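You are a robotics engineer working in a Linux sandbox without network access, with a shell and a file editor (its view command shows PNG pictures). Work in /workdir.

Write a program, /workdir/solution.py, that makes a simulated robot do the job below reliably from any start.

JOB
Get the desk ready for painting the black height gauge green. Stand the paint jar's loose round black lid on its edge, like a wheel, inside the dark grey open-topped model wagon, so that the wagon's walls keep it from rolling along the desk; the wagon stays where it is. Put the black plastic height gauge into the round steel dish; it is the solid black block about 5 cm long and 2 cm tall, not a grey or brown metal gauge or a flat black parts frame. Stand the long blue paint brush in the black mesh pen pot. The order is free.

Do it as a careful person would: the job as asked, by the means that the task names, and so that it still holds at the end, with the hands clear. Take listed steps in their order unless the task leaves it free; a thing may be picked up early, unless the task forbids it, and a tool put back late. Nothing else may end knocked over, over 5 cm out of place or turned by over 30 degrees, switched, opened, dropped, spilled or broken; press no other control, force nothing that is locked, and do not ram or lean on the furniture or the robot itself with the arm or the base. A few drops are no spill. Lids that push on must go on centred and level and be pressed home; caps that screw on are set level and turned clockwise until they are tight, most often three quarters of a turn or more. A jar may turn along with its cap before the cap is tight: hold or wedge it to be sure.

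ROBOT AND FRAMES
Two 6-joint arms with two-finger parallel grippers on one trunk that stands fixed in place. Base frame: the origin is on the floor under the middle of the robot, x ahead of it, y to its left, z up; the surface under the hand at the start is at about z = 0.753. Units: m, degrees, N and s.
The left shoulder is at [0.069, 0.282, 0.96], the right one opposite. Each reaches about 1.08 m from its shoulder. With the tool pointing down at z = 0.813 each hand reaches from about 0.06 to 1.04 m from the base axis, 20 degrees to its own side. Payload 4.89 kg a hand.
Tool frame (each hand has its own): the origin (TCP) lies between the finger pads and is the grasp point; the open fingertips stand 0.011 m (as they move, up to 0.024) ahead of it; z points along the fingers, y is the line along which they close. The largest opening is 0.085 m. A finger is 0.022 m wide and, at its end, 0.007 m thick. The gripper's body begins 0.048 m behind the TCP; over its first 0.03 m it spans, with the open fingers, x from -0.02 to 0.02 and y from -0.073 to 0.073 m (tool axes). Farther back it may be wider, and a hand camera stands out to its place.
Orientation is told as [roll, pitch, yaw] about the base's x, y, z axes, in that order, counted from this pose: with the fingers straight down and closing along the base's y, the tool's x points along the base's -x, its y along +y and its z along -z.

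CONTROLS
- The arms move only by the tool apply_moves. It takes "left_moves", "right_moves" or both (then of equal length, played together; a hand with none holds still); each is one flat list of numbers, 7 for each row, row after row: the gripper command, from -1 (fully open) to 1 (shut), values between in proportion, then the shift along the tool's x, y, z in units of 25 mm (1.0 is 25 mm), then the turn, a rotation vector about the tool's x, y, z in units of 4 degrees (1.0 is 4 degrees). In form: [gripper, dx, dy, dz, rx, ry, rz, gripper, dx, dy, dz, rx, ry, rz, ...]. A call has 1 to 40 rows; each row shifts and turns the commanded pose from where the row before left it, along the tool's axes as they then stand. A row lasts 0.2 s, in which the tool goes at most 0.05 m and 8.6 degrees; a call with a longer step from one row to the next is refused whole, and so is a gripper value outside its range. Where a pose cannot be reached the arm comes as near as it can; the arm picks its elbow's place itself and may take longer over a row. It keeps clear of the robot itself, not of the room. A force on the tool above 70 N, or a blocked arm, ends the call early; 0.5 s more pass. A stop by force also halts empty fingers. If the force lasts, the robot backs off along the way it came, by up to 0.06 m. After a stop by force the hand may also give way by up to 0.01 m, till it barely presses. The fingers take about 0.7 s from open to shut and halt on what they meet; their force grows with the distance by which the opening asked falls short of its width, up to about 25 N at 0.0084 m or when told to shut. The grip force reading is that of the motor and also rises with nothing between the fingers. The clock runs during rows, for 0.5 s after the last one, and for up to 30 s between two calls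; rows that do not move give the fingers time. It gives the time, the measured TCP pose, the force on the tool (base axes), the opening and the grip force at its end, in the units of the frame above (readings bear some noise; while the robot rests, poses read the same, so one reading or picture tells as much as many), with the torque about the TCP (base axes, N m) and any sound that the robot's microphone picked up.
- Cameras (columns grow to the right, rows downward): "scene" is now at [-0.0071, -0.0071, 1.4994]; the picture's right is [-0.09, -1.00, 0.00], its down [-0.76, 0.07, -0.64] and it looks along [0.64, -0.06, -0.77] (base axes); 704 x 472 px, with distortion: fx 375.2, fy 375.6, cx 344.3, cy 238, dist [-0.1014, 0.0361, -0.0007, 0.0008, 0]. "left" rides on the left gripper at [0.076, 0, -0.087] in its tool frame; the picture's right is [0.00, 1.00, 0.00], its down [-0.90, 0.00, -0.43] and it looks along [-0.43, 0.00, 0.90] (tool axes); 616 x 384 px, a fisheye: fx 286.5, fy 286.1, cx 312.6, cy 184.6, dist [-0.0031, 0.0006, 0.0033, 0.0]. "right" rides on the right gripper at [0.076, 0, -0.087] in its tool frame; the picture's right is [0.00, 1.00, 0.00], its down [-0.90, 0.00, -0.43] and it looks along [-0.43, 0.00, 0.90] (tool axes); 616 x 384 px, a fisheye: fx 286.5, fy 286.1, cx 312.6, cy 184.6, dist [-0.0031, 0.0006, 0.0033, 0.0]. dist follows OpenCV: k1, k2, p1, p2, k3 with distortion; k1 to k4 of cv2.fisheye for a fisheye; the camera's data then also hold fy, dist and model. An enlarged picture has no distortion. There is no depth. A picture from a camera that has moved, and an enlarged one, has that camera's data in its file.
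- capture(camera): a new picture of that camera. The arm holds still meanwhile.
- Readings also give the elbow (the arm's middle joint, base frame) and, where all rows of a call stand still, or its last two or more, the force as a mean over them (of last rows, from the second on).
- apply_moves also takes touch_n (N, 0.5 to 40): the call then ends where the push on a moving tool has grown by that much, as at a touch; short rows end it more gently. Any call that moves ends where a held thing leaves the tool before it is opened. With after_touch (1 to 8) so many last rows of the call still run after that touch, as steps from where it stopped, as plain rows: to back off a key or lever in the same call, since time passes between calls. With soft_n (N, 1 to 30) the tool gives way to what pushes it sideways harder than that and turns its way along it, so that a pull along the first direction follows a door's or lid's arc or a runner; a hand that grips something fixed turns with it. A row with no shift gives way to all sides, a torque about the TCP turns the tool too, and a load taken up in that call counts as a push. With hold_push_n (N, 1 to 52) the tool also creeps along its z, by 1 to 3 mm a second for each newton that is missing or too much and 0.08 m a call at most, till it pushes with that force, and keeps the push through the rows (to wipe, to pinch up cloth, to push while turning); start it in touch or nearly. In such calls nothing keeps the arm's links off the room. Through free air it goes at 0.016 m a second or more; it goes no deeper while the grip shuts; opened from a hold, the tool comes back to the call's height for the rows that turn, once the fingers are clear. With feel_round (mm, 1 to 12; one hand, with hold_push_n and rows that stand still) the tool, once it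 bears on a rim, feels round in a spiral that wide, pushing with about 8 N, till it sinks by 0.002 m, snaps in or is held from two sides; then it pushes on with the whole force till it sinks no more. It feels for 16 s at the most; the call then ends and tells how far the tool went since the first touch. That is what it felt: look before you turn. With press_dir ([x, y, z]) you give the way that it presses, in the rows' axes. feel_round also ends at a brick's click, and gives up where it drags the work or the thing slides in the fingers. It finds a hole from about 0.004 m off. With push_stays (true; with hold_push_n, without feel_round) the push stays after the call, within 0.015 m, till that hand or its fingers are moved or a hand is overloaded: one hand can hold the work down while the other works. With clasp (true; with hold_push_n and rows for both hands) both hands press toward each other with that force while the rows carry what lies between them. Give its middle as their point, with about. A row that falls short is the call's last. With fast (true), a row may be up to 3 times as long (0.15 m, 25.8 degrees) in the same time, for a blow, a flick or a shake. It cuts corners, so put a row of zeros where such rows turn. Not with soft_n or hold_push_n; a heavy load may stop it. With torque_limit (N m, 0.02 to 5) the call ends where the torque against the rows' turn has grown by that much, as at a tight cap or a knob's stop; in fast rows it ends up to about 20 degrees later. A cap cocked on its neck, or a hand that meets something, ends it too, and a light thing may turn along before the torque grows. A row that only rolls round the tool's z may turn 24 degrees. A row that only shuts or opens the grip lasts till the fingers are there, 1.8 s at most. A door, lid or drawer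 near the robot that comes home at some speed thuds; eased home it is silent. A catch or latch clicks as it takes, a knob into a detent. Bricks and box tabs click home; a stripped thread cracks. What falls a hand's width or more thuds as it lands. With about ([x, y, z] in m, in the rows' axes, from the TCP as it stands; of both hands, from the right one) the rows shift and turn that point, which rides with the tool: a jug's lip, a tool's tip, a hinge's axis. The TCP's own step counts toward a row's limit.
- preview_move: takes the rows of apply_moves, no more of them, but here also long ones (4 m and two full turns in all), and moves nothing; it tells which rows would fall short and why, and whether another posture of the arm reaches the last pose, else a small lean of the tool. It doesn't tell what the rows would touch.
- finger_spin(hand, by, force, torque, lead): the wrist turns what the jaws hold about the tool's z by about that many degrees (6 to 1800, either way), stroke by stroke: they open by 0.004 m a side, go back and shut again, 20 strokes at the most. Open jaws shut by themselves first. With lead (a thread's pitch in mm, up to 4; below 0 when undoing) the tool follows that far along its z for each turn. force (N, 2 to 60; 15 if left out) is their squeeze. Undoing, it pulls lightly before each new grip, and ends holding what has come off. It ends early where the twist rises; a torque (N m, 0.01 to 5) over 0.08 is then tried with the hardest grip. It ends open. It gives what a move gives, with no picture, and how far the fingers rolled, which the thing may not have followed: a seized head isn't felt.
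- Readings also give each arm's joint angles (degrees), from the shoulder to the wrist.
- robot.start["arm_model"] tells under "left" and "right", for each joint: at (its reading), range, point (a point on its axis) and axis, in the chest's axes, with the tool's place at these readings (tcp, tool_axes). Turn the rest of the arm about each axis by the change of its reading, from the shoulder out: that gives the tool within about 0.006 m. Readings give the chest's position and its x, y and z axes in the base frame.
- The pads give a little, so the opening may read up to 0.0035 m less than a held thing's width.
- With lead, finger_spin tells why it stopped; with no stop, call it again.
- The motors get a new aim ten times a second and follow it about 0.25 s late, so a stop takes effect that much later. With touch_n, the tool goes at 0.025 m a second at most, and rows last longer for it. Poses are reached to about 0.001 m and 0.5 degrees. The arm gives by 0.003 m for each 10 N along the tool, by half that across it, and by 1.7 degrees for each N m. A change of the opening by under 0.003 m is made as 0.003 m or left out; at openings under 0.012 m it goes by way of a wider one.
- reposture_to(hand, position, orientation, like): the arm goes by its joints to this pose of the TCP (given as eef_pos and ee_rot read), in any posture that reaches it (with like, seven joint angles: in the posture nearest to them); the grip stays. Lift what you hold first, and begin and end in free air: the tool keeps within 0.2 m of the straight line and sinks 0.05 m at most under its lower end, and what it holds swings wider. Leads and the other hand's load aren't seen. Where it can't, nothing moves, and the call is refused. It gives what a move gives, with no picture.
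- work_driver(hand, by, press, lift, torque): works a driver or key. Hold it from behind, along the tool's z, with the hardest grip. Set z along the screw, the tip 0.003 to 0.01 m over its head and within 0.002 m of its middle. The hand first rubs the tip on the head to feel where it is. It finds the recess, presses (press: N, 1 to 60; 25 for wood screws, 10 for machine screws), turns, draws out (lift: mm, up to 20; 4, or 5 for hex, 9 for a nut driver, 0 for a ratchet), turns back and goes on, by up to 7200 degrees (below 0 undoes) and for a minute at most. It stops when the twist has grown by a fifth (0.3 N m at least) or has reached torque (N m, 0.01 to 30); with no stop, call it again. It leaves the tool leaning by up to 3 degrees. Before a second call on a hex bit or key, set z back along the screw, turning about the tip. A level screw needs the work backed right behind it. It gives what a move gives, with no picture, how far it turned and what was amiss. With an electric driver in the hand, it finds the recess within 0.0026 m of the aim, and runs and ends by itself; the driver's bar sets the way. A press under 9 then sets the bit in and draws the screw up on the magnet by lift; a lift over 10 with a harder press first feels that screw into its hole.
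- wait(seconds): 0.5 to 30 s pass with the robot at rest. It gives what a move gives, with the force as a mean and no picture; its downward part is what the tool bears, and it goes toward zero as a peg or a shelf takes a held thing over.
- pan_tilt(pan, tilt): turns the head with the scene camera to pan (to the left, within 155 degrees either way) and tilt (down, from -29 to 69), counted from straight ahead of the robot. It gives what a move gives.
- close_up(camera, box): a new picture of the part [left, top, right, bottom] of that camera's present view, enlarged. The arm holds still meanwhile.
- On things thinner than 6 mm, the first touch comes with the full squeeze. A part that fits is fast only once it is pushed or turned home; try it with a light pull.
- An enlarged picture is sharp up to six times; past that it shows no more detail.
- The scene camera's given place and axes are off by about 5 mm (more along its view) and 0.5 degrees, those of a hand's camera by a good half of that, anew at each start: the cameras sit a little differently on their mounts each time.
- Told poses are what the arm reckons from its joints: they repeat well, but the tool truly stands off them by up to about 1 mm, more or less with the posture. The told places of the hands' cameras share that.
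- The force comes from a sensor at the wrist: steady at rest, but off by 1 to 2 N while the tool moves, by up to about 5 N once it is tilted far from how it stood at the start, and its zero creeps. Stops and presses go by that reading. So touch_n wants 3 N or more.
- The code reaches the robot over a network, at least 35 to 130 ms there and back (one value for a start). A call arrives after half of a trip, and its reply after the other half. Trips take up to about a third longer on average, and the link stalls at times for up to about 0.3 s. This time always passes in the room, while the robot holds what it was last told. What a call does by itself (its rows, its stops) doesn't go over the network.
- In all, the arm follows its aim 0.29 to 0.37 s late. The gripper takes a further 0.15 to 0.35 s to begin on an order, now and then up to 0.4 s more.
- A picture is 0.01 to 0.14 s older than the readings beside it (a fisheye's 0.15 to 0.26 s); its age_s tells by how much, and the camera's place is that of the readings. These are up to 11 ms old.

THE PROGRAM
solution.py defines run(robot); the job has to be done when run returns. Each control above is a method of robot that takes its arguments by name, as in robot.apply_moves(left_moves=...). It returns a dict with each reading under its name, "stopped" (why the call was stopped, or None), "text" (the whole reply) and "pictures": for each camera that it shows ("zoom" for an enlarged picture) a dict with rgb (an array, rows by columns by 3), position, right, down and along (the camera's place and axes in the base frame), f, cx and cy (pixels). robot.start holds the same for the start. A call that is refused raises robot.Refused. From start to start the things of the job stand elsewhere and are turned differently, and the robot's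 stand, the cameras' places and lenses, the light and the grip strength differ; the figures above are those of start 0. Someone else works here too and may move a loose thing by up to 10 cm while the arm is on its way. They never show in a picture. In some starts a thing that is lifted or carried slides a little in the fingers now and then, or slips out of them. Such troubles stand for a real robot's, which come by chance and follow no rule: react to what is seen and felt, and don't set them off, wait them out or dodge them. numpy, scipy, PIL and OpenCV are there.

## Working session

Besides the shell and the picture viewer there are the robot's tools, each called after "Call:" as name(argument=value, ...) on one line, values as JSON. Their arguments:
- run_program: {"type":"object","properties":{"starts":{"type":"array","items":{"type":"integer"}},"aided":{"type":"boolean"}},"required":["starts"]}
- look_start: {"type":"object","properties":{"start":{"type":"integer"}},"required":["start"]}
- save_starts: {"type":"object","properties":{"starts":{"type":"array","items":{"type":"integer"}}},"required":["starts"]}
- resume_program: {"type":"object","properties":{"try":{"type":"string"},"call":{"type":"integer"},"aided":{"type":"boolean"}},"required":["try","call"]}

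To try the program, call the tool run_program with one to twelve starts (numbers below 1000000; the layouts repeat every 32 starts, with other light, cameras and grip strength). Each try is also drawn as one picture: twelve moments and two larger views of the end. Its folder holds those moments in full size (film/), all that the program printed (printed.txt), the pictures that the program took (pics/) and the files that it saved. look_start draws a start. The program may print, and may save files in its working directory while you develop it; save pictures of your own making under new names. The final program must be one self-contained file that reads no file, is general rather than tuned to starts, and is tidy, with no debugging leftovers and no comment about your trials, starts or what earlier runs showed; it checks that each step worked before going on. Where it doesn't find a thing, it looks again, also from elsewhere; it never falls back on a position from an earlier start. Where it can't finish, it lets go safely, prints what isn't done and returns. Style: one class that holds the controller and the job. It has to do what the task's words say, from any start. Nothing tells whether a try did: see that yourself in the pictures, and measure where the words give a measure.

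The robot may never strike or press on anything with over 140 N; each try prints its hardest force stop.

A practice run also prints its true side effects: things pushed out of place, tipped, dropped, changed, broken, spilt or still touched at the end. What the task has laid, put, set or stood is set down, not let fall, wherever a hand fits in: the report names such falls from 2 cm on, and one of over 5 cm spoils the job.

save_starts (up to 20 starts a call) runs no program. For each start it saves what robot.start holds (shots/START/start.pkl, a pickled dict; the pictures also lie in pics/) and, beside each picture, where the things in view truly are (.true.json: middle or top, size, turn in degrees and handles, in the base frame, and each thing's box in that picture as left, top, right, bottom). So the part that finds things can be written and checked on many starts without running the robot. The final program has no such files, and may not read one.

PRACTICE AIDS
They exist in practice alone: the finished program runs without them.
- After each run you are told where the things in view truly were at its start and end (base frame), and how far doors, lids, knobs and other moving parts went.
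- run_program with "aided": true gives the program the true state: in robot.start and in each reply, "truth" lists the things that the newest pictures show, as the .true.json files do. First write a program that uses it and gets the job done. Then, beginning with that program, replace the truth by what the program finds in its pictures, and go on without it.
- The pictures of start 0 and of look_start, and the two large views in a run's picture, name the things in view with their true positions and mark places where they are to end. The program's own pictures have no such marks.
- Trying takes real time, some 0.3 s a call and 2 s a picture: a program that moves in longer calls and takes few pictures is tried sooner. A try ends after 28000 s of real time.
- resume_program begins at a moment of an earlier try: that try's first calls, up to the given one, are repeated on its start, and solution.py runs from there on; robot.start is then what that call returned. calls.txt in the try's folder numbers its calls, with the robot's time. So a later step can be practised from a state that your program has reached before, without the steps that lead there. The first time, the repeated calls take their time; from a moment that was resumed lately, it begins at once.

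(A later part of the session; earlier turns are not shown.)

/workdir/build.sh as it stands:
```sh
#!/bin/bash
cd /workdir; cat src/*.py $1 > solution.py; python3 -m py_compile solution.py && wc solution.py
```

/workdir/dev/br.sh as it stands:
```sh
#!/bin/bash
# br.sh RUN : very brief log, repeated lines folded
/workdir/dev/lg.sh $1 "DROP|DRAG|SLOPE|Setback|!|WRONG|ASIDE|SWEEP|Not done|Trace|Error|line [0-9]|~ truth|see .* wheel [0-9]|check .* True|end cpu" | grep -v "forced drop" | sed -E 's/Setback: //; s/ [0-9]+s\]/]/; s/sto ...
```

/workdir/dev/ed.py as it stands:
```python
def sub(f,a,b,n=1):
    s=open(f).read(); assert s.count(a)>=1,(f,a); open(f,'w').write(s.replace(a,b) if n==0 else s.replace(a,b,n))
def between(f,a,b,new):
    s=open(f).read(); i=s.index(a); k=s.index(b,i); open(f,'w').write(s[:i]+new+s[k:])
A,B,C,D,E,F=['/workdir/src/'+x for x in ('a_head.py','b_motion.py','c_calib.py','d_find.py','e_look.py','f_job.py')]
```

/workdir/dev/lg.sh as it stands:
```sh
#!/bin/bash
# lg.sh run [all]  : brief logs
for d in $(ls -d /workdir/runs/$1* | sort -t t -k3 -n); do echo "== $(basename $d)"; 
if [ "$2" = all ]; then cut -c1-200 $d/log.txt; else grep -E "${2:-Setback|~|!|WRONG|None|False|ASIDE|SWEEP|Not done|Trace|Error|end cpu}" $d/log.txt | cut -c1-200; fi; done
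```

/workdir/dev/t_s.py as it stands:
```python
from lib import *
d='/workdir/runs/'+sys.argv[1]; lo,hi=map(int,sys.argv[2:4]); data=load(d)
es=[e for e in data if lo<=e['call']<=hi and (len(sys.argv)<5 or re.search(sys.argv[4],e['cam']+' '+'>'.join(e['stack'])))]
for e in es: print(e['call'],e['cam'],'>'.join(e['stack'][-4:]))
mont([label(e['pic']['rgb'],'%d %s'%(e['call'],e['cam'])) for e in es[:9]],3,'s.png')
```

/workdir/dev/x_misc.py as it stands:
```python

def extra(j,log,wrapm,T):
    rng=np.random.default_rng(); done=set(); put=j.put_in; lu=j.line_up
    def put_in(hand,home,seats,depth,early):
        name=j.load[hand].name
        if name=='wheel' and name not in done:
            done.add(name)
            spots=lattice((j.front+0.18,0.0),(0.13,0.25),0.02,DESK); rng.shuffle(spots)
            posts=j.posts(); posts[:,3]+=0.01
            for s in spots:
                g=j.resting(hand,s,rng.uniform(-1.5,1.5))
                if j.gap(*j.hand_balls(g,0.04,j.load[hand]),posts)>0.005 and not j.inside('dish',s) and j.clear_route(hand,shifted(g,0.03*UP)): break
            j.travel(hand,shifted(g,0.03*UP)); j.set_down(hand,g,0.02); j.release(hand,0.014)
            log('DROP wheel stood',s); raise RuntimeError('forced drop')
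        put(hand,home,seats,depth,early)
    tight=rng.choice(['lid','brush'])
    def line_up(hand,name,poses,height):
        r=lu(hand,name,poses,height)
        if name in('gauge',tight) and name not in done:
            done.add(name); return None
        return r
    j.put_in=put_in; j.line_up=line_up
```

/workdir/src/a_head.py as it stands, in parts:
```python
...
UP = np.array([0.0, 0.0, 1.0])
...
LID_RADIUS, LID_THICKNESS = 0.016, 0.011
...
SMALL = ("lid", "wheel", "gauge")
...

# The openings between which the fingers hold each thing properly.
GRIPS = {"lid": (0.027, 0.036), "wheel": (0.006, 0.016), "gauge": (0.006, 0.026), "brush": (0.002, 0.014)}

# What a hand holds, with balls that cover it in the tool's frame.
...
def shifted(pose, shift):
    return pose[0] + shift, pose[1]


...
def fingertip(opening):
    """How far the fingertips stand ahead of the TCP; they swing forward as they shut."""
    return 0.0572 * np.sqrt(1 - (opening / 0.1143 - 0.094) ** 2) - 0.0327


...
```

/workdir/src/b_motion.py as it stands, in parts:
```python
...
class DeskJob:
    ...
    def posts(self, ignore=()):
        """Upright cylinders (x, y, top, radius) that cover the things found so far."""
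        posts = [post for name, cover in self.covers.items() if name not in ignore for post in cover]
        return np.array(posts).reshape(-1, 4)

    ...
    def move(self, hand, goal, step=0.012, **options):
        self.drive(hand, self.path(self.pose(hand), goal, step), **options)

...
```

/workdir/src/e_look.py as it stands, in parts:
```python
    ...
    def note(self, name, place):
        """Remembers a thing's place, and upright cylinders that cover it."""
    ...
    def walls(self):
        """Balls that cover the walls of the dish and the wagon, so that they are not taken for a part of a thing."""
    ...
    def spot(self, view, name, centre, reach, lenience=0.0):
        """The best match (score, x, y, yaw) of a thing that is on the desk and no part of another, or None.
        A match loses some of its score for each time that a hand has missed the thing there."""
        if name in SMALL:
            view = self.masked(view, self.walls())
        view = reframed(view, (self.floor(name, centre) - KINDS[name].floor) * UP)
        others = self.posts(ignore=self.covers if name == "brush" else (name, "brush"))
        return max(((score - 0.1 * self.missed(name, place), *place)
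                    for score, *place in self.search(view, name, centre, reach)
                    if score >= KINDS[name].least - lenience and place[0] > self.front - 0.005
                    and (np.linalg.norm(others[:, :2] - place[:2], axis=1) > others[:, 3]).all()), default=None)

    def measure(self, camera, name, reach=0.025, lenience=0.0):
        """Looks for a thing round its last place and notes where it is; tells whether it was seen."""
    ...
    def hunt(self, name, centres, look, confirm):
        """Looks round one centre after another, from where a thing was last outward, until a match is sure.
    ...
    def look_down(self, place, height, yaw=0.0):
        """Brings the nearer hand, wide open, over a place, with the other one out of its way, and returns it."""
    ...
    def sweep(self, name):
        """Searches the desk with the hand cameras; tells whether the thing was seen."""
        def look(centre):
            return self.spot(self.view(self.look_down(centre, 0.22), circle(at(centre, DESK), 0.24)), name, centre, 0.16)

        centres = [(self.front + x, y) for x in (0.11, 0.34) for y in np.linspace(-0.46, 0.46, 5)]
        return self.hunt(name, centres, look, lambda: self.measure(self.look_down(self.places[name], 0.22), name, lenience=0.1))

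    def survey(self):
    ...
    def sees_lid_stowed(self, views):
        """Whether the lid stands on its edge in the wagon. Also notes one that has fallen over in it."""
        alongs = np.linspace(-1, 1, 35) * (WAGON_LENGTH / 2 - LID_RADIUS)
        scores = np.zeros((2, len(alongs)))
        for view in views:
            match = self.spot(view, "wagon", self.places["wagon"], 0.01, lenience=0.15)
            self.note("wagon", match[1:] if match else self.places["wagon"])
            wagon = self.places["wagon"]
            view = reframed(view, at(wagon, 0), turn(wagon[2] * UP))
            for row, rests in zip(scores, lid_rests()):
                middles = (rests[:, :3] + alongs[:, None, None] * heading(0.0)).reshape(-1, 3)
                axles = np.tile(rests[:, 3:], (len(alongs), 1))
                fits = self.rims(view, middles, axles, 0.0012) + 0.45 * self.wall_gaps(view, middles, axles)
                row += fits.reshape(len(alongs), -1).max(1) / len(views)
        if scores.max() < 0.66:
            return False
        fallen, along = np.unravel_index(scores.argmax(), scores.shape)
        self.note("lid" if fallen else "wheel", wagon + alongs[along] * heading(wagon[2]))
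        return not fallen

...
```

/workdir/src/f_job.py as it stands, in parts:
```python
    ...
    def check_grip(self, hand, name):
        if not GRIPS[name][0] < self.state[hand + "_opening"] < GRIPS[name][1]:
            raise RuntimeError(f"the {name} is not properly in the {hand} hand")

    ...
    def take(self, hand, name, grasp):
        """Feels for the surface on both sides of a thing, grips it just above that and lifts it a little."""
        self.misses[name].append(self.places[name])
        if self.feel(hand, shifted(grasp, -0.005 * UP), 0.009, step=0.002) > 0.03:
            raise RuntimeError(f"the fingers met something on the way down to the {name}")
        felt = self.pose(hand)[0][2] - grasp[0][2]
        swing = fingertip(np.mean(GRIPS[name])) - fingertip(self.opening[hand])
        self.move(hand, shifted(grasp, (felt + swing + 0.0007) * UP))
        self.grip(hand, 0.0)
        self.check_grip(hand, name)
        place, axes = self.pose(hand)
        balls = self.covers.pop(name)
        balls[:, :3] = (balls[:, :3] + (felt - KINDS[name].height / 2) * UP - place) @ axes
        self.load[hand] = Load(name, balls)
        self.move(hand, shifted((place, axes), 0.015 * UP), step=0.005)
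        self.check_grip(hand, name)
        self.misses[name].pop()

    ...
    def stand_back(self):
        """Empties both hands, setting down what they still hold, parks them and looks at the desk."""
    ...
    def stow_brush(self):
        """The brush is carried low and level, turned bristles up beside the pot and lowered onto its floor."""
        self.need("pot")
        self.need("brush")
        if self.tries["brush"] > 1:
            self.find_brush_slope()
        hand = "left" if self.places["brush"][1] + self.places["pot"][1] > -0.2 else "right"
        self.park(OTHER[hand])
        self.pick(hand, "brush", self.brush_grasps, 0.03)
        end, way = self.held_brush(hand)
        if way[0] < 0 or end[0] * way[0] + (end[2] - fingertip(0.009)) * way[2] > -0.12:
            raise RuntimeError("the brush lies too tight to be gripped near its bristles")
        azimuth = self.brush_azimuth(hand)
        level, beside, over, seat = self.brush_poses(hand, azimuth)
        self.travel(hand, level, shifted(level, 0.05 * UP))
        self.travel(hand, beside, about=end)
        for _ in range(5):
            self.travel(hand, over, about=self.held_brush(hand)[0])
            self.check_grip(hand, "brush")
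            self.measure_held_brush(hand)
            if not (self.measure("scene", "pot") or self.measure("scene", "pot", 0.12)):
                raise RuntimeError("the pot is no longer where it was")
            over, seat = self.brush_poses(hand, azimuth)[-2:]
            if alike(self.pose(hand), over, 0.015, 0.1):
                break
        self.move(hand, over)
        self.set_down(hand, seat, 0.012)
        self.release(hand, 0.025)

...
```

```bash
cd /workdir && grep -n -B22 -A12 "truth 198 _run_code>stow_brush>travel green" runs/015_start50/log.txt | cut -c1-200; python3 dev/t_s.py 015_start50 150 260
```

```text
39-[137 172s] see right wagon None 
40-Setback: the wagon is not to be seen.
41-[144 177s] see scene pot 1.03 (0.473 0.361 0) err -1.6 -0.4 +0
42-[145 177s] see scene dish 1.05 (0.513 -0.278 0) err -2.2 -0.2 +0
43-[146 177s] see scene jar 0.66 (0.573 -0.120 0) err -1.8 -1.8 +0
44-[147 177s] see scene brush 0.92 (0.446 0.104 171) err +1.7 -0.3 -0
45-[149 177s] see scene gauge 0.88 (0.761 -0.205 87) err -8.0 -2.5 +1
46-[154 188s] see right gauge 0.97 (0.768 -0.206 86) err -0.5 -3.7 +0
47-[157 195s] feel right short 5.3 [ 0.7689 -0.2059  0.7761]
48-[159 198s] shut right 0.0192
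49-[163 204s] see right dish 0.97 (0.515 -0.278 0) err -0.2 -0.2 +0
50-[167 213s] feel right short 7.9 [ 0.4941 -0.2569  0.789 ]
51-   ~ slid 168 put_in>release>grip gauge [-4. -3. 14.] -> [-4.  4. 15.] op 0.0268
52-[169 217s] released right
53-[178 229s] see right gauge 0.82 (0.487 -0.249 54) err -6.8 +2.3 +9
54-[178 229s] check gauge 2 True [0.494, -0.251, 0.774] 0
55-[182 229s] see scene pot 1.05 (0.473 0.361 0) err -1.6 -0.4 +0
56-[183 229s] see scene jar 0.66 (0.573 -0.120 0) err -1.8 -1.8 +0
57-[184 229s] see scene brush 0.92 (0.446 0.104 171) err +1.6 -0.3 -0
58-[188 238s] see left brush 0.90 (0.443 0.102 171) err -1.5 -1.7 +0
59-[191 244s] feel left short 4.7 [0.4211 0.1056 0.7733]
60-[193 247s] shut left 0.0091
61:   ~ truth 198 _run_code>stow_brush>travel green paint lid [0.575, 0.081, 0.778] -> [0.591, 0.161, 0.778] 130.0 150
62-   ~ truth 198 _run_code>stow_brush>travel open wagon floor [0.575, 0.069, 0.765] -> [0.588, 0.15, 0.765] -96.0 None
63-[203 260s] held [-0.133  0.     0.023] [ 0.999  0.    -0.032]
64-[204 260s] see scene pot 0.99 (0.474 0.360 0) err -1.4 -0.6 +0
65-   ~ slid 207 stow_brush>set_down>feel brush [-21.   0.  20.] -> [-47.   1.  29.] op 0.0
66-   ! stopped 207 stow_brush>set_down>feel stopped in row 8 (left hand): the held thing left the tool; the comman [[0.4764, 0.3467, 0.9005]] t 269.8
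67-   ~ slid 208 stow_brush>set_down>feel brush [-47.   1.  29.] -> [-30.   1.  26.] op 0.0
68-[208 274s] feel left short 1.2 [0.4766 0.3478 0.8825]
69-[210 278s] released left
70-[219 292s] check brush 2 True [0.479, 0.331, 0.847] 53
71-[225 300s] see left wagon None 
72-[225 300s] see left wagon None 
73-[225 300s] check lid 2 False [0.591, 0.161, 0.778] 150
150 scene stow>stow_gauge>bare_bearings>view
154 right pick>line_up>measure>view
163 right put_in>line_up>measure>view
172 scene stow><lambda>>is_stowed>view
176 right stow><lambda>>is_stowed>view
179 scene hunt>look>tile>view
180 scene hunt>look>tile>view
181 scene hunt>look>tile>view
182 scene scan>hunt>measure>view
183 scene scan>hunt>measure>view
184 scene scan>hunt>measure>view
188 left pick>line_up>measure>view
203 scene stow>stow_brush>measure_held_brush>view
204 scene stow>stow_brush>measure>view
213 scene stow><lambda>>is_stowed>view
217 left stow><lambda>>is_stowed>view
220 scene review><lambda>>is_stowed>view
223 left review><lambda>>is_stowed>view
226 scene review><lambda>>is_stowed>view
229 right review><lambda>>is_stowed>view
232 scene review><lambda>>is_stowed>view
235 left review><lambda>>is_stowed>view
238 scene hunt>look>tile>view
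239 scene hunt>look>tile>view
240 scene hunt>look>tile>view
241 scene scan>hunt>measure>view
242 scene stow><lambda>>is_stowed>view
245 left stow><lambda>>is_stowed>view
248 scene hunt>look>tile>view
249 scene hunt>look>tile>view
250 scene hunt>look>tile>view
253 right sweep>hunt>look>view
256 right sweep>hunt>look>view
```

```bash
cd /workdir && head -42 runs/015_start50/log.txt | cut -c1-170; tail -22 runs/015_start50/log.txt | cut -c1-170; diff <(sed -n '/def survey/,/def need/p' runs/015_start50/solution.py) <(sed -n '/def survey/,/def need/p' solution.py)
```

```text
[9 6s] see scene pot 0.99 (0.471 0.373 0) err -4.2 +12.0 +0 WRONG
[33 39s] cal [ 0.7  -0.06  0.75] front 0.356 {'left': [-0.3, 0.1, 3.0, 1.1, -0.2, 4.0], 'right': [-2.2, -0.1, -1.2, 2.4, 1.5, -3.8], 'scene': [2.6, -0.2, -1.7, 1.6, 11.4,
[35 39s] see scene wagon 0.91 (0.575 0.067 100) err +0.0 -2.4 -1
[37 39s] see scene pot 1.04 (0.473 0.361 0) err -1.6 -0.4 +0
[38 39s] see scene dish 1.00 (0.513 -0.279 0) err -1.6 -0.7 +0
[40 39s] see scene jar 0.66 (0.573 -0.120 0) err -1.8 -1.8 +0
[41 39s] see scene lid 1.00 (0.380 -0.000 0) err -1.8 -0.3 +0
[42 39s] see scene brush 0.94 (0.444 0.104 171) err -0.4 -0.3 -0
[45 39s] see scene gauge 0.88 (0.761 -0.205 87) err -8.0 -2.7 +1
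[49 52s] see right lid 1.00 (0.381 -0.001 0) err -0.6 -0.6 +0
[52 58s] feel right short 5.1 [3.815e-01 1.000e-04 7.707e-01]
[54 61s] shut right 0.0319
[64 78s] feel left short 0.9 [0.5168 0.0186 0.844 ]
[65 79s] shut left 0.0108
[67 84s] released right
   ~ slid 72 put_in>drop>grip wheel [ 1.  0. 25.] -> [ 5.  6. 55.] op 0.0308
[74 97s] shut left 0.0
[74 97s] DROP wheel [0.581 0.085 0.833]
Setback: forced drop.
[77 103s] released left
[83 107s] see scene pot 1.04 (0.473 0.361 0) err -1.6 -0.4 +0
[84 107s] see scene dish 1.04 (0.513 -0.278 0) err -2.2 -0.2 +0
[85 107s] see scene jar 0.66 (0.573 -0.120 0) err -1.8 -1.8 +0
[86 107s] see scene brush 0.92 (0.446 0.104 171) err +1.8 -0.2 -0
[88 107s] see scene gauge 0.88 (0.761 -0.205 88) err -8.0 -2.8 +2
[95 122s] see left wagon 0.67 (0.575 0.066 100) err +0.0 -3.2 -1
[95 122s] see left wagon 0.91 (0.575 0.066 101) err -0.1 -3.2 -0
[95 122s] check lid 2 False [0.575, 0.081, 0.778] 149
[98 122s] SWEEP wagon
[102 130s] see right wagon None 
[105 134s] see right wagon None 
[110 141s] see left wagon None 
[113 144s] see left wagon None 
[118 150s] see right wagon None 
[121 153s] see right wagon None 
[126 160s] see left wagon None 
[129 163s] see left wagon None 
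[134 169s] see right wagon None 
[137 172s] see right wagon None 
Setback: the wagon is not to be seen.
[144 177s] see scene pot 1.03 (0.473 0.361 0) err -1.6 -0.4 +0
[145 177s] see scene dish 1.05 (0.513 -0.278 0) err -2.2 -0.2 +0
[275 360s] see left wagon 0.91 (0.588 0.147 84) err -0.4 -2.9 -0
[275 360s] check lid 2 False [0.591, 0.161, 0.778] 150
[278 360s] SWEEP wagon
[281 366s] see left wagon None 
[284 370s] see left wagon None 
[290 379s] see right wagon None 
[293 382s] see right wagon None 
[298 389s] see left wagon None 
[301 392s] see left wagon None 
[306 398s] see right wagon None 
[309 401s] see right wagon None 
[312 405s] see right wagon None 
[315 408s] see right wagon None 
Setback: the wagon is not to be seen.
[324 420s] see left wagon None 
[324 420s] see left wagon None 
[324 420s] check lid 2 False [0.591, 0.161, 0.778] 150
[330 428s] see right gauge 0.81 (0.487 -0.248 53) err -6.7 +2.5 +8
[330 428s] check gauge 2 True [0.494, -0.251, 0.774] 0
[336 435s] check brush 2 True [0.479, 0.331, 0.847] 53
Not done: the lid is not in the wagon.
[336 435s] end cpu 48 [([0.591, 0.161, 0.778], 150), ([0.494, -0.251, 0.774], 0), ([0.479, 0.331, 0.847], 53)]
2c2,3
<         """Finds anew, with the head, all things that have a part in what is left to do or may be in the way."""
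---
>         """Finds anew, with the head, all things that have a part in what is left to do or may be in the way.
>         A container that has not moved is known again even if something lies across it."""
9c10,12
<             self.scan(name)
---
>             known = name in HOMES.values() and name in self.places
>             if not (known and self.measure("scene", name, 0.005, lenience=0.15)):
>                 self.scan(name)
```

```bash
cd /workdir && cp -r src src_016 && python3 - <<'E'
exec(open('/workdir/dev/ed.py').read())
sub(A,'''# The openings between which the fingers hold each thing properly.
GRIPS = {"lid": (0.027, 0.036), "wheel": (0.006, 0.016), "gauge": (0.006, 0.026), "brush": (0.002, 0.014)}
''','''# The openings between which the fingers hold a thing properly, and the height of their tips on it.
# They stay above the wheel's middle, so that they can open above the wagon's walls.
Grip = namedtuple("Grip", "least most height")
GRIPS = {"lid": Grip(0.027, 0.036, 0.0007), "wheel": Grip(0.006, 0.016, LID_RADIUS + 0.002),
         "gauge": Grip(0.006, 0.026, 0.0007), "brush": Grip(0.002, 0.014, 0.0007)}
''')
sub(F,'if not GRIPS[name][0] < self.state[hand + "_opening"] < GRIPS[name][1]:','if not GRIPS[name].least < self.state[hand + "_opening"] < GRIPS[name].most:')
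sub(F,'''        """Feels for the surface on both sides of a thing, grips it just above that and lifts it a little."""''','''        """Feels for the surface on both sides of a thing, grips the thing and lifts it a little."""''')
sub(F,'''        swing = fingertip(np.mean(GRIPS[name])) - fingertip(self.opening[hand])
        self.move(hand, shifted(grasp, (felt + swing + 0.0007) * UP))
''','''        swing = fingertip((GRIPS[name].least + GRIPS[name].most) / 2) - fingertip(self.opening[hand])
        self.move(hand, shifted(grasp, (felt + swing + GRIPS[name].height) * UP))
''')
sub(F,'''            raise RuntimeError("the brush lies too tight to be gripped near its bristles")
''','''            raise RuntimeError("the brush lies too tight to be gripped near its bristles")
        self.measure("scene", "pot", 0.12)
''')
sub(E,'''        return self.hunt(name, centres, look, lambda: self.measure(self.look_down(self.places[name], 0.22), name, lenience=0.1))
''','''        seen = self.hunt(name, centres, look, confirm)
        self.stand_back()
        return seen
''')
sub(E,'''        centres = [(self.front + x, y) for x in (0.11, 0.34)''','''        def confirm():
            return self.measure(self.look_down(self.places[name], 0.22), name, lenience=0.1)

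        centres = [(self.front + x, y) for x in (0.11, 0.34)''')
sub(E,'''        others = self.posts(ignore=self.covers if name == "brush" else (name, "brush"))
''','''        others = self.posts(ignore=self.covers if name == "brush" else (name,) if name in SMALL else (name, "brush"))
''')
sub(E,'''            self.note("wagon", match[1:] if match else self.places["wagon"])
            wagon = self.places["wagon"]
''','''            self.note("wagon", match[1:] if match else self.places["wagon"])
            wagon, seen = self.places["wagon"], seen or bool(match)
''')
sub(E,'''        scores = np.zeros((2, len(alongs)))
''','''        scores, seen = np.zeros((2, len(alongs))), False
''')
sub(E,'''        if scores.max() < 0.66:
''','''        if not seen or scores.max() < 0.66:
''')
E
./build.sh "dev/hook.py dev/x_misc.py"
```

```text
 1516  9695 84428 solution.py
```

Call:
run_program(starts=[34,37,40,42,46,48], aided=true)

```text
start 34: the program ran to its end; ended at 480 s after 377 calls; force stops 0; side effects: none; picture: runs/017_start34/film.png
truly, at the start (base frame, m): green paint lid middle [0.382, 0.0, 0.755], turned -90.0 degrees; open wagon floor top [0.483, 0.132, 0.765], turned -180.0 degrees; black height gauge middle [0.801, -0.231, 0.763], turned 116.0 degrees; dish top [0.504, -0.298, 0.764], turned -14.0 degrees; art brush middle [0.51, 0.446, 0.755], turned 8.0 degrees; pen pot middle [0.472, 0.253, 0.799], turned 9.0 degrees; steel parts dish middle [0.504, -0.298, 0.771], turned -14.0 degrees; open wagon middle [0.483, 0.132, 0.767], turned -180.0 degrees; green paint jar middle [0.438, -0.094, 0.77], turned -59.0 degrees; tweezers middle [0.703, 0.234, 0.757], turned -58.0 degrees; tweezers leg middle [0.705, 0.239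, 0.757], turned to -0.0 degrees (shut 0.0, open 5.0)
truly, at the end (base frame, m): green paint lid middle [0.479, 0.131, 0.781], turned 1.0 degrees; open wagon floor top [0.483, 0.132, 0.765], turned -180.0 degrees; black height gauge middle [0.531, -0.284, 0.774], turned 120.0 degrees; dish top [0.504, -0.298, 0.764], turned -14.0 degrees; art brush middle [0.477, 0.224, 0.847], turned -83.0 degrees; pen pot middle [0.472, 0.253, 0.799], turned 9.0 degrees
truly, parts that move: tweezers leg turns from 0 (shut) to 5 (open) degrees: -0 at the start, -0 to -0 on the way, -0 at the end; model shunter axle turns from 0 (shut) to 360 (open) degrees: 0 at the start, 0 to 0 on the way, 0 at the end; keyboard back arrow key slides from 0 (shut) to 4 (open) mm: -0 at the start, -0 to -0 on the way, -0 at the end; keyboard down arrow key slides from 0 (shut) to 4 (open) mm: -0 at the start, -0 to -0 on the way, -0 at the end; keyboard second ctrl key slides from 0 (shut) to 4 (open) mm: -0 at the start, -0 to -0 on the way, -0 at the end; keyboard forward arrow key slides from 0 (shut) to 4 (open) mm: -0 at the start, -0 to -0 on the way, -0 at the end; keyboard menu key slides from 0 (shut) to 4 (open) mm: -0 at the start, -0 to -0 on the way, -0 at the end; ink pad lid turns from 0 (shut) to 178 (open) degrees: 178 at the start, 178 to 178 on the way, 178 at the end

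start 37: the program ran to its end; ended at 407 s after 323 calls; force stops 0; side effects: none; picture: runs/017_start37/film.png
truly, at the start (base frame, m): green paint lid middle [0.382, 0.0, 0.755], turned -90.0 degrees; open wagon floor top [0.451, 0.251, 0.765], turned 40.0 degrees; black height gauge middle [0.772, -0.2, 0.763], turned 101.0 degrees; dish top [0.502, -0.324, 0.764], turned 132.0 degrees; art brush middle [0.434, 0.357, 0.755], turned -22.0 degrees; pen pot middle [0.582, 0.272, 0.799], turned -95.0 degrees; open wagon middle [0.451, 0.251, 0.767], turned 40.0 degrees; tweezers middle [0.703, 0.234, 0.757], turned -58.0 degrees; green paint jar middle [0.599, 0.062, 0.77], turned -51.0 degrees; tweezers leg middle [0.705, 0.239, 0.757], turned to -0.0 degrees (shut 0.0, open 5.0); steel parts dish middle [0.502, -0.324, 0.771], turned 132.0 degrees
truly, at the end (base frame, m): green paint lid middle [0.452, 0.253, 0.781], turned 41.0 degrees; open wagon floor top [0.451, 0.251, 0.765], turned 40.0 degrees; black height gauge middle [0.467, -0.316, 0.774], turned 75.0 degrees; dish top [0.502, -0.324, 0.764], turned 132.0 degrees; art brush middle [0.579, 0.242, 0.846], turned -95.0 degrees; pen pot middle [0.582, 0.272, 0.799], turned -95.0 degrees
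truly, parts that move: tweezers leg turns from 0 (shut) to 5 (open) degrees: -0 at the start, -0 to -0 on the way, -0 at the end; keyboard back arrow key slides from 0 (shut) to 4 (open) mm: -0 at the start, -0 to -0 on the way, -0 at the end; keyboard down arrow key slides from 0 (shut) to 4 (open) mm: -0 at the start, -0 to -0 on the way, -0 at the end; keyboard second ctrl key slides from 0 (shut) to 4 (open) mm: -0 at the start, -0 to -0 on the way, -0 at the end; keyboard forward arrow key slides from 0 (shut) to 4 (open) mm: -0 at the start, -0 to -0 on the way, -0 at the end; keyboard menu key slides from 0 (shut) to 4 (open) mm: -0 at the start, -0 to -0 on the way, -0 at the end; keyboard fn key slides from 0 (shut) to 4 (open) mm: -0 at the start, -0 to -0 on the way, -0 at the end; keyboard up arrow key slides from 0 (shut) to 4 (open) mm: -0 at the start, -0 to -0 on the way, -0 at the end

start 40: the program ran to its end; ended at 422 s after 339 calls; force stops 0; side effects: none; picture: runs/017_start40/film.png
truly, at the start (base frame, m): green paint lid middle [0.382, 0.05, 0.755], turned -90.0 degrees; open wagon floor top [0.42, 0.223, 0.765], turned -115.0 degrees; black height gauge middle [0.691, -0.075, 0.763], turned -22.0 degrees; dish top [0.578, -0.475, 0.764], turned 63.0 degrees; art brush middle [0.439, 0.448, 0.755], turned -17.0 degrees; pen pot middle [0.593, 0.469, 0.799], turned -1.0 degrees; green paint jar middle [0.466, -0.183, 0.77], turned 71.0 degrees; tweezers middle [0.703, 0.284, 0.757], turned -58.0 degrees; open wagon middle [0.42, 0.223, 0.767], turned -115.0 degrees; studded height gauge middle [0.766, 0.034, 0.759], turned -82.0 degrees; scratched height gauge middle [0.745, 0.069, 0.759], turned 180.0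 degrees; tweezers leg middle [0.705, 0.289, 0.757], turned to -0.0 degrees (shut 0.0, open 5.0); zip bag middle [0.813, -0.052, 0.754], its own corners [[0.786, -0.029, 0.753], [0.794, -0.081, 0.754], [0.839, -0.074, 0.754], [0.832, -0.023, 0.753]], 100% lying open; grey height gauge middle [0.786, 0.076, 0.76], turned -53.0 degrees; leaflet bag middle [0.832, -0.069, 0.753], its own corners [[0.792, -0.027, 0.753], [0.787, -0.105, 0.753], [0.871, -0.11, 0.753], [0.876, -0.033, 0.753]], 100% lying open; brown height gauge middle [0.82, 0.079, 0.761], turned 0.0 degrees
truly, at the end (base frame, m): green paint lid middle [0.42, 0.222, 0.781], turned 65.0 degrees; open wagon floor top [0.42, 0.223, 0.765], turned -115.0 degrees; black height gauge middle [0.59, -0.504, 0.774], turned 15.0 degrees; dish top [0.578, -0.475, 0.764], turned 63.0 degrees; art brush middle [0.597, 0.439, 0.847], turned -75.0 degrees; pen pot middle [0.593, 0.469, 0.799], turned -1.0 degrees
truly, parts that move: tweezers leg turns from 0 (shut) to 5 (open) degrees: -0 at the start, -0 to -0 on the way, -0 at the end; keyboard second alt key slides from 0 (shut) to 4 (open) mm: -0 at the start, -0 to -0 on the way, -0 at the end; model shunter axle turns from 0 (shut) to 360 (open) degrees: 0 at the start, 0 to 0 on the way, 0 at the end; model shunter axle turns from 0 (shut) to 360 (open) degrees: 0 at the start, 0 to 0 on the way, 0 at the end; speed knob turns from 0 (shut) to 270 (open) degrees: 0 at the start, 0 to 0 on the way, 0 at the end; direction slider slides from 0 (shut) to 18 (open) mm: 18 at the start, 18 to 18 on the way, 18 at the end; throttle power key slides from 0 (shut) to 2 (open) mm: -0 at the start, -0 to -0 on the way, -0 at the end; keyboard fn key slides from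 0 (shut) to 4 (open) mm: -0 at the start, -0 to -0 on the way, -0 at the end

start 42: the program ran to its end; ended at 580 s after 563 calls; force stops 0; side effects: none; picture: runs/017_start42/film.png
truly, at the start (base frame, m): green paint lid middle [0.432, 0.0, 0.755], turned -90.0 degrees; open wagon floor top [0.507, -0.077, 0.765], turned 3.0 degrees; black height gauge middle [0.875, -0.232, 0.763], turned -170.0 degrees; dish top [0.578, -0.511, 0.764], turned 92.0 degrees; art brush middle [0.576, 0.166, 0.755], turned -128.0 degrees; pen pot middle [0.656, 0.385, 0.799], turned -41.0 degrees; green paint jar middle [0.62, -0.278, 0.77], turned 137.0 degrees; open wagon middle [0.507, -0.077, 0.767], turned 3.0 degrees; tweezers middle [0.753, 0.234, 0.757], turned -58.0 degrees; tweezers leg middle [0.755, 0.239, 0.757], turned to -0.0 degrees (shut 0.0, open 5.0); steel parts dish middle [0.578, -0.511, 0.771], turned 92.0 degrees
truly, at the end (base frame, m): green paint lid middle [0.504, -0.079, 0.781], turned -177.0 degrees; open wagon floor top [0.507, -0.077, 0.765], turned 3.0 degrees; black height gauge middle [0.917, -0.232, 0.763], turned -170.0 degrees; dish top [0.578, -0.511, 0.764], turned 92.0 degrees; art brush middle [0.658, 0.356, 0.847], turned -83.0 degrees; pen pot middle [0.656, 0.385, 0.799], turned -41.0 degrees
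truly, parts that move: tweezers leg turns from 0 (shut) to 5 (open) degrees: -0 at the start, -0 to -0 on the way, -0 at the end; keyboard back arrow key slides from 0 (shut) to 4 (open) mm: -0 at the start, -0 to -0 on the way, -0 at the end; keyboard down arrow key slides from 0 (shut) to 4 (open) mm: -0 at the start, -0 to -0 on the way, -0 at the end; keyboard second ctrl key slides from 0 (shut) to 4 (open) mm: -0 at the start, -0 to -0 on the way, -0 at the end; keyboard forward arrow key slides from 0 (shut) to 4 (open) mm: -0 at the start, -0 to -0 on the way, -0 at the end; speed knob turns from 0 (shut) to 270 (open) degrees: 0 at the start, 0 to 0 on the way, 0 at the end; direction slider slides from 0 (shut) to 18 (open) mm: 18 at the start, 18 to 18 on the way, 18 at the end; ink pad lid turns from 0 (shut) to 178 (open) degrees: 178 at the start, 178 to 178 on the way, 178 at the end

start 46: the program ran to its end; ended at 484 s after 409 calls; force stops 0; side effects: none; picture: runs/017_start46/film.png
truly, at the start (base frame, m): green paint lid middle [0.382, 0.05, 0.755], turned -90.0 degrees; open wagon floor top [0.566, 0.179, 0.765], turned 93.0 degrees; black height gauge middle [0.662, 0.052, 0.763], turned -22.0 degrees; dish top [0.579, -0.459, 0.764], turned 92.0 degrees; art brush middle [0.477, 0.104, 0.755], turned -89.0 degrees; pen pot middle [0.625, 0.464, 0.799], turned -132.0 degrees; tweezers middle [0.703, 0.284, 0.757], turned -58.0 degrees; tweezers leg middle [0.705, 0.289, 0.757], turned to -0.0 degrees (shut 0.0, open 5.0); open wagon middle [0.566, 0.179, 0.767], turned 93.0 degrees; green paint jar middle [0.483, -0.073, 0.77], turned 25.0 degrees; cross screwdriver middle [0.82, 0.46, 0.765], turned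 -4.0 degrees; scratched height gauge middle [0.745, 0.069, 0.759], turned 180.0 degrees; blister pack middle [0.843, 0.169, 0.756], turned -96.0 degrees; pencil middle [0.86, 0.425, 0.754], turned 1.0 degrees; grey height gauge middle [0.786, 0.076, 0.76], turned -53.0 degrees; brown height gauge middle [0.82, 0.079, 0.761], turned 0.0 degrees
truly, at the end (base frame, m): green paint lid middle [0.567, 0.179, 0.781], turned -80.0 degrees; open wagon floor top [0.566, 0.179, 0.765], turned 93.0 degrees; black height gauge middle [0.567, -0.431, 0.774], turned 30.0 degrees; dish top [0.579, -0.459, 0.764], turned 92.0 degrees; art brush middle [0.635, 0.436, 0.847], turned -74.0 degrees; pen pot middle [0.625, 0.464, 0.799], turned -132.0 degrees
truly, parts that move: tweezers leg turns from 0 (shut) to 5 (open) degrees: -0 at the start, -0 to -0 on the way, -0 at the end; open wagon axle turns from 0 (shut) to 360 (open) degrees: -0 at the start, -0 to 1.7 on the way, 1.7 at the end; open wagon axle turns from 0 (shut) to 360 (open) degrees: -0 at the start, -0 to 1.7 on the way, 1.7 at the end; model shunter axle turns from 0 (shut) to 360 (open) degrees: 0 at the start, 0 to 0 on the way, 0 at the end; model shunter axle turns from 0 (shut) to 360 (open) degrees: 0 at the start, 0 to 0 on the way, 0 at the end; speed knob turns from 0 (shut) to 270 (open) degrees: 0 at the start, 0 to 0 on the way, 0 at the end; direction slider slides from 0 (shut) to 18 (open) mm: 18 at the start, 18 to 18 on the way, 18 at the end; throttle power key slides from 0 (shut) to 2 (open) mm: -0 at the start, -0 to -0 on the way, -0 at the end

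start 48: the program ran to its end; ended at 640 s after 544 calls; force stops 0; side effects: none; picture: runs/017_start48/film.png
truly, at the start (base frame, m): green paint lid middle [0.382, -0.05, 0.755], turned -90.0 degrees; open wagon floor top [0.581, -0.167, 0.765], turned -46.0 degrees; black height gauge middle [0.779, -0.273, 0.763], turned -133.0 degrees; dish top [0.492, -0.422, 0.764], turned -132.0 degrees; art brush middle [0.438, 0.307, 0.755], turned 140.0 degrees; pen pot middle [0.602, 0.271, 0.801], turned -87.0 degrees; tweezers middle [0.703, 0.184, 0.757], turned -58.0 degrees; tweezers leg middle [0.705, 0.189, 0.757], turned to -0.0 degrees (shut 0.0, open 5.0); green paint jar middle [0.387, -0.262, 0.77], turned 22.0 degrees; open wagon middle [0.581, -0.167, 0.767], turned -46.0 degrees; sprue offcut middle [0.478, -0.42, 0.765], turned -97.0 degrees; steel parts dish middle [0.492, -0.422, 0.771], turned -132.0 degrees; scratched height gauge middle [0.745, -0.031, 0.759], turned 180.0 degrees; desk lamp head middle [0.966, 0.129, 1.17], turned to -0.0 degrees (shut -25.0, open 50.0); grey height gauge middle [0.786, -0.024, 0.76], turned -53.0 degrees; studded height gauge middle [0.766, -0.066, 0.759], turned -82.0 degrees
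truly, at the end (base frame, m): green paint lid middle [0.491, 0.178, 0.766], turned 109.0 degrees; open wagon floor top [0.581, -0.167, 0.765], turned -46.0 degrees; black height gauge middle [0.493, -0.395, 0.774], turned 180.0 degrees; dish top [0.492, -0.422, 0.764], turned -132.0 degrees; art brush middle [0.601, 0.241, 0.848], turned -90.0 degrees; pen pot middle [0.602, 0.271, 0.801], turned -87.0 degrees; sprue offcut middle [0.478, -0.42, 0.765], turned -97.0 degrees; steel parts dish middle [0.492, -0.422, 0.771], turned -132.0 degrees
truly, parts that move: tweezers leg turns from 0 (shut) to 5 (open) degrees: -0 at the start, -0 to -0 on the way, -0 at the end; desk lamp head turns from -25 (shut) to 50 (open) degrees: -0 at the start, -0 to -0 on the way, -0 at the end; keyboard menu key slides from 0 (shut) to 4 (open) mm: -0 at the start, -0 to -0 on the way, -0 at the end; keyboard second ctrl key slides from 0 (shut) to 4 (open) mm: -0 at the start, -0 to -0 on the way, -0 at the end; keyboard fn key slides from 0 (shut) to 4 (open) mm: -0 at the start, -0 to -0 on the way, -0 at the end; keyboard back arrow key slides from 0 (shut) to 4 (open) mm: -0 at the start, -0 to -0 on the way, -0 at the end; keyboard second alt key slides from 0 (shut) to 4 (open) mm: -0 at the start, -0 to -0 on the way, -0 at the end; keyboard down arrow key slides from 0 (shut) to 4 (open) mm: -0 at the start, -0 to -0 on the way, -0 at the end
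```

```bash
cd /workdir && dev/br.sh 017; grep -n -E "gauge|Setback|DRAG" runs/017_start42/log.txt | cut -c1-170 | head -40
```

```text
== 017_start34
[74] DROP wheel stood [0.592 0.18  0.75 ]
[112] SWEEP lid
[161] SWEEP wheel
[178] see left wheel 0.81 (0.595 0.178 129) err +1.3 -0.5 +5
[204] see left wheel 0.61 (0.595 0.178 123) err +1.0 -0.4 -1
[228] check lid 1 True [0.479, 0.131, 0.781] 90
[243] DRAG right gauge
   ~ truth 251 stow_gauge>pick>drag black height gauge [0.801, -0.231, 0.763] -> [0.806, -0.233, 0.763] 116.0 0
there was no room for the fingers beside the gauge.
[295] check gauge 1 True [0.531, -0.284, 0.774] 0
[306] DRAG left brush
[310] see left brush 0.82 (0.491 0.442 185) err -18.9 -4.2 +177 WRONG
[313] see left brush 0.81 (0.470 0.440 189) err -39.8 -6.2 -179 WRONG
   ~ truth 323 stow_brush>pick>drag art brush [0.51, 0.446, 0.755] -> [0.559, 0.446, 0.755] 8.0 0
there was no room for the fingers beside the brush.
[345] SLOPE 0 [0.56  0.447 0.141] [0.559, 0.446, 0.755] 8.0
[374] check brush 1 True [0.477, 0.224, 0.847] 54
[375] check lid 1 True [0.479, 0.131, 0.781] 90
[376] check gauge 1 True [0.531, -0.284, 0.774] 0
[377] check brush 1 True [0.477, 0.224, 0.847] 54
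[377] end cpu 40 [([0.479, 0.131, 0.781], 90), ([0.531, -0.284, 0.774], 0), ([0.477, 0.224, 0.847], 54)]
== 017_start37
[49] DRAG right lid
   ~ truth 57 stow_lid>pick>drag green paint lid [0.382, 0.0, 0.755] -> [0.424, 0.001, 0.755] -90.0 0
there was no room for the fingers beside the lid.
[110] DROP wheel stood [ 0.572 -0.08   0.75 ]
[149] see scene wheel 0.74 (0.571 -0.080 28) err -1.6 -0.2 -7
[153] see right wheel 0.91 (0.570 -0.082 33) err -2.6 -1.6 -2
[171] check lid 1 True [0.452, 0.253, 0.781] 90
   ~ truth 183 line_up>line_up>travel black height gauge [0.772, -0.2, 0.763] -> [0.693, -0.22, 0.763] 109.0 0
the gauge is not where the head saw it.
[209] DRAG right gauge
there was no room for the fingers beside the gauge.
[261] check gauge 1 True [0.467, -0.316, 0.774] 0
[295] check brush 1 True [0.579, 0.242, 0.846] 53
[303] check gauge 1 True [0.467, -0.316, 0.774] 0
[304] check brush 1 True [0.579, 0.242, 0.846] 53
[315] check lid 2 True [0.452, 0.253, 0.781] 90
Not done: the lid is not in the wagon.
[323] end cpu 41 [([0.452, 0.253, 0.781], 90), ([0.467, -0.316, 0.774], 0), ([0.579, 0.242, 0.846], 53)]
== 017_start40
[51] DRAG right lid
   ~ truth 59 stow_lid>pick>drag green paint lid [0.382, 0.05, 0.755] -> [0.411, 0.05, 0.755] -90.0 0
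there was no room for the fingers beside the lid.
[114] DROP wheel stood [0.464 0.08  0.75 ]
[154] see scene wheel 0.78 (0.463 0.081 72) err -0.5 -0.8 -6
[158] see right wheel 0.92 (0.465 0.081 77) err +1.3 -1.2 -1
[176] check lid 1 True [0.42, 0.222, 0.781] 90
[193] DRAG right gauge
   ~ truth 201 stow_gauge>pick>drag black height gauge [0.691, -0.075, 0.763] -> [0.738, -0.075, 0.763] -22.0 0
there was no room for the fingers beside the gauge.
[247] see scene gauge 0.70 (0.576 -0.492 17) err -14.3 +11.9 +2 WRONG
[247] check gauge 1 True [0.59, -0.504, 0.774] 0
   ~ truth 257 line_up>line_up>travel art brush [0.439, 0.448, 0.755] -> [0.461, 0.384, 0.754] -24.0 54
the brush is not where the head saw it.
[281] SLOPE 0 [0.462 0.384 5.848] [0.461, 0.384, 0.754] -24.0
[310] check brush 1 True [0.597, 0.439, 0.847] 74
[318] see scene gauge 0.67 (0.575 -0.492 16) err -14.8 +12.0 +1 WRONG
[318] check gauge 1 True [0.59, -0.504, 0.774] 0
[319] check brush 1 True [0.597, 0.439, 0.847] 74
[331] check lid 2 True [0.42, 0.222, 0.781] 90
Not done: the lid is not in the wagon.
[339] end cpu 45 [([0.42, 0.222, 0.781], 90), ([0.59, -0.504, 0.774], 0), ([0.597, 0.439, 0.847], 74)]
== 017_start42
[51] DRAG left lid
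   ~ truth 59 stow_lid>pick>drag green paint lid [0.432, 0.0, 0.755] -> [0.48, -0.001, 0.755] -90.0 0
there was no room for the fingers beside the lid.
[114] DROP wheel stood [0.542 0.04  0.75 ]
[152] SWEEP lid
[199] SWEEP wheel
[208] see right wheel 0.75 (0.544 0.042 42) err -0.8 -0.2 -1
[242] see left wheel 0.69 (0.546 0.042 43) err +0.8 +0.2 -0
[248] see left wheel 0.92 (0.545 0.041 43) err +0.0 -1.4 -0
[266] check lid 1 True [0.504, -0.079, 0.781] 90
[282] DRAG right gauge
   ~ truth 290 stow_gauge>pick>drag black height gauge [0.875, -0.232, 0.763] -> [0.917, -0.232, 0.763] -170.0 0
there was no room for the fingers beside the gauge.
[334] SWEEP gauge
[346] see right gauge 0.65 (0.639 -0.284 39) err -278.4 -51.6 +29 WRONG
the gauge is not to be seen.
[426] check brush 1 True [0.658, 0.356, 0.847] 54
[439] check brush 1 True [0.658, 0.356, 0.847] 54
[468] check lid 2 True [0.504, -0.079, 0.781] 90
[514] SWEEP gauge
the gauge is not to be seen.
Not done: the lid is not in the wagon.
Not done: the gauge is not in the dish.
[563] end cpu 79 [([0.504, -0.079, 0.781], 90), ([0.917, -0.232, 0.763], 0), ([0.658, 0.356, 0.847], 54)]
== 017_start46
[78] DROP wheel stood [ 0.578 -0.14   0.75 ]
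[117] see scene wheel 0.72 (0.579 -0.137 139) err +0.1 +2.1 +6
[121] see right wheel 0.92 (0.579 -0.139 133) err -0.1 +0.5 +0
the lid has not stayed in the wagon.
[162] check lid 2 True [0.567, 0.179, 0.781] 93
[179] DRAG right gauge
   ~ truth 187 stow_gauge>pick>drag black height gauge [0.662, 0.052, 0.763] -> [0.706, 0.052, 0.763] -22.0 0
there was no room for the fingers beside the gauge.
[246] check gauge 1 True [0.567, -0.431, 0.774] 0
   ~ truth 255 line_up>line_up>travel art brush [0.477, 0.104, 0.755] -> [0.507, 0.19, 0.755] -85.0 0
the brush is not where the head saw it.
[278] SLOPE 0 [0.507 0.189 4.8  ] [0.507, 0.19, 0.755] -85.0
[284] DRAG left brush
   ~ truth 292 stow_brush>pick>drag art brush [0.507, 0.19, 0.755] -> [0.507, 0.238, 0.755] -86.0 0
there was no room for the fingers beside the brush.
[315] SLOPE 0 [0.507 0.238 4.791] [0.507, 0.239, 0.755] -86.0
the brush lies too tight to be gripped near its bristles.
[327] ASIDE left
[352] SLOPE 0 [0.499 0.254 4.723] [0.498, 0.256, 0.755] -90.0
[381] check brush 1 True [0.635, 0.436, 0.847] 55
[389] check gauge 1 True [0.567, -0.431, 0.774] 0
[390] check brush 1 True [0.635, 0.436, 0.847] 55
[401] check lid 2 True [0.567, 0.179, 0.781] 93
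Not done: the lid is not in the wagon.
[409] end cpu 53 [([0.567, 0.179, 0.781], 93), ([0.567, -0.431, 0.774], 0), ([0.635, 0.436, 0.847], 55)]
== 017_start48
[12] see scene pot 0.88 (0.600 0.257 0) err -2.0 -14.0 +0 WRONG
[79] DROP wheel stood [0.49 0.18 0.75]
the lid is not where the head saw it.
the lid is not where the head saw it.
[231] DRAG right gauge
   ~ truth 239 stow_gauge>pick>drag black height gauge [0.779, -0.273, 0.763] -> [0.788, -0.269, 0.763] -133.0 0
there was no room for the fingers beside the gauge.
[286] check gauge 1 True [0.493, -0.395, 0.774] 0
[300] DRAG left brush
   ~ truth 308 stow_brush>pick>drag art brush [0.438, 0.307, 0.755] -> [0.444, 0.311, 0.754] 139.0 72
there was no room for the fingers beside the brush.
[333] SLOPE 0 [0.443 0.31  2.405] [0.444, 0.311, 0.754] 139.0
   ! stopped 348 _run_code>stow_brush>travel the held thing left the tool [[0.5991, 0.0655, 0.8409]] t 401.5
[372] SLOPE 0 [0.592 0.051 4.706] [0.591, 0.052, 0.755] -90.0
[401] check brush 1 True [0.601, 0.241, 0.848] 58
[409] check gauge 1 True [0.493, -0.395, 0.774] 0
[410] check brush 1 True [0.601, 0.241, 0.848] 58
Not done: the lid is not in the wagon.
[544] end cpu 70 [([0.491, 0.178, 0.766], 90), ([0.493, -0.395, 0.774], 0), ([0.601, 0.241, 0.848], 58)]
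8:[45 37s] see scene gauge 0.92 (0.872 -0.231 16) err -3.5 +0.7 +6
10:[51 51s] DRAG left lid
15:Setback: there was no room for the fingers beside the lid.
20:[76 77s] see scene gauge 0.93 (0.873 -0.231 16) err -2.5 +0.8 +6
33:Setback: forced drop.
36:[127 149s] see scene gauge 0.93 (0.872 -0.231 15) err -2.5 +0.7 +5
72:[275 317s] see scene gauge 0.93 (0.872 -0.231 16) err -2.6 +0.9 +6
73:[280 326s] see right gauge 0.95 (0.875 -0.233 10) err -0.3 -0.7 +0
74:[282 328s] DRAG right gauge
76:[286 331s] see right gauge 0.94 (0.875 -0.232 9) err -0.5 +0.3 -1
78:   ~ truth 290 stow_gauge>pick>drag black height gauge [0.875, -0.232, 0.763] -> [0.917, -0.232, 0.763] -170.0 0
79:Setback: there was no room for the fingers beside the gauge.
83:[314 353s] see scene gauge None 
84:[315 353s] see scene gauge None 
85:[322 367s] see right gauge None 
86:[322 367s] see right gauge None 
87:[322 367s] check gauge 2 False [0.917, -0.232, 0.763] 0
88:[333 367s] see scene gauge None 
89:[334 367s] see scene gauge None 
90:[334 367s] SWEEP gauge
91:[337 374s] see right gauge None 
92:[340 377s] see right gauge None 
93:[343 381s] see right gauge None 
94:[346 385s] see right gauge 0.65 (0.639 -0.284 39) err -278.4 -51.6 +29 WRONG
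95:[349 388s] see right gauge None 
96:[352 391s] see right gauge None 
97:[358 400s] see left gauge None 
98:[361 403s] see left gauge None 
99:[364 406s] see left gauge None 
100:[367 409s] see left gauge None 
101:[372 415s] see right gauge None 
102:Setback: the gauge is not to be seen.
105:[395 420s] see scene gauge None 
106:[396 420s] see scene gauge None 
107:[397 420s] see scene gauge None 
122:[438 488s] see right gauge None 
123:[438 488s] see right gauge None 
124:[438 488s] check gauge 2 False [0.917, -0.232, 0.763] 0
127:[461 488s] see scene gauge None 
128:[462 488s] see scene gauge None 
```

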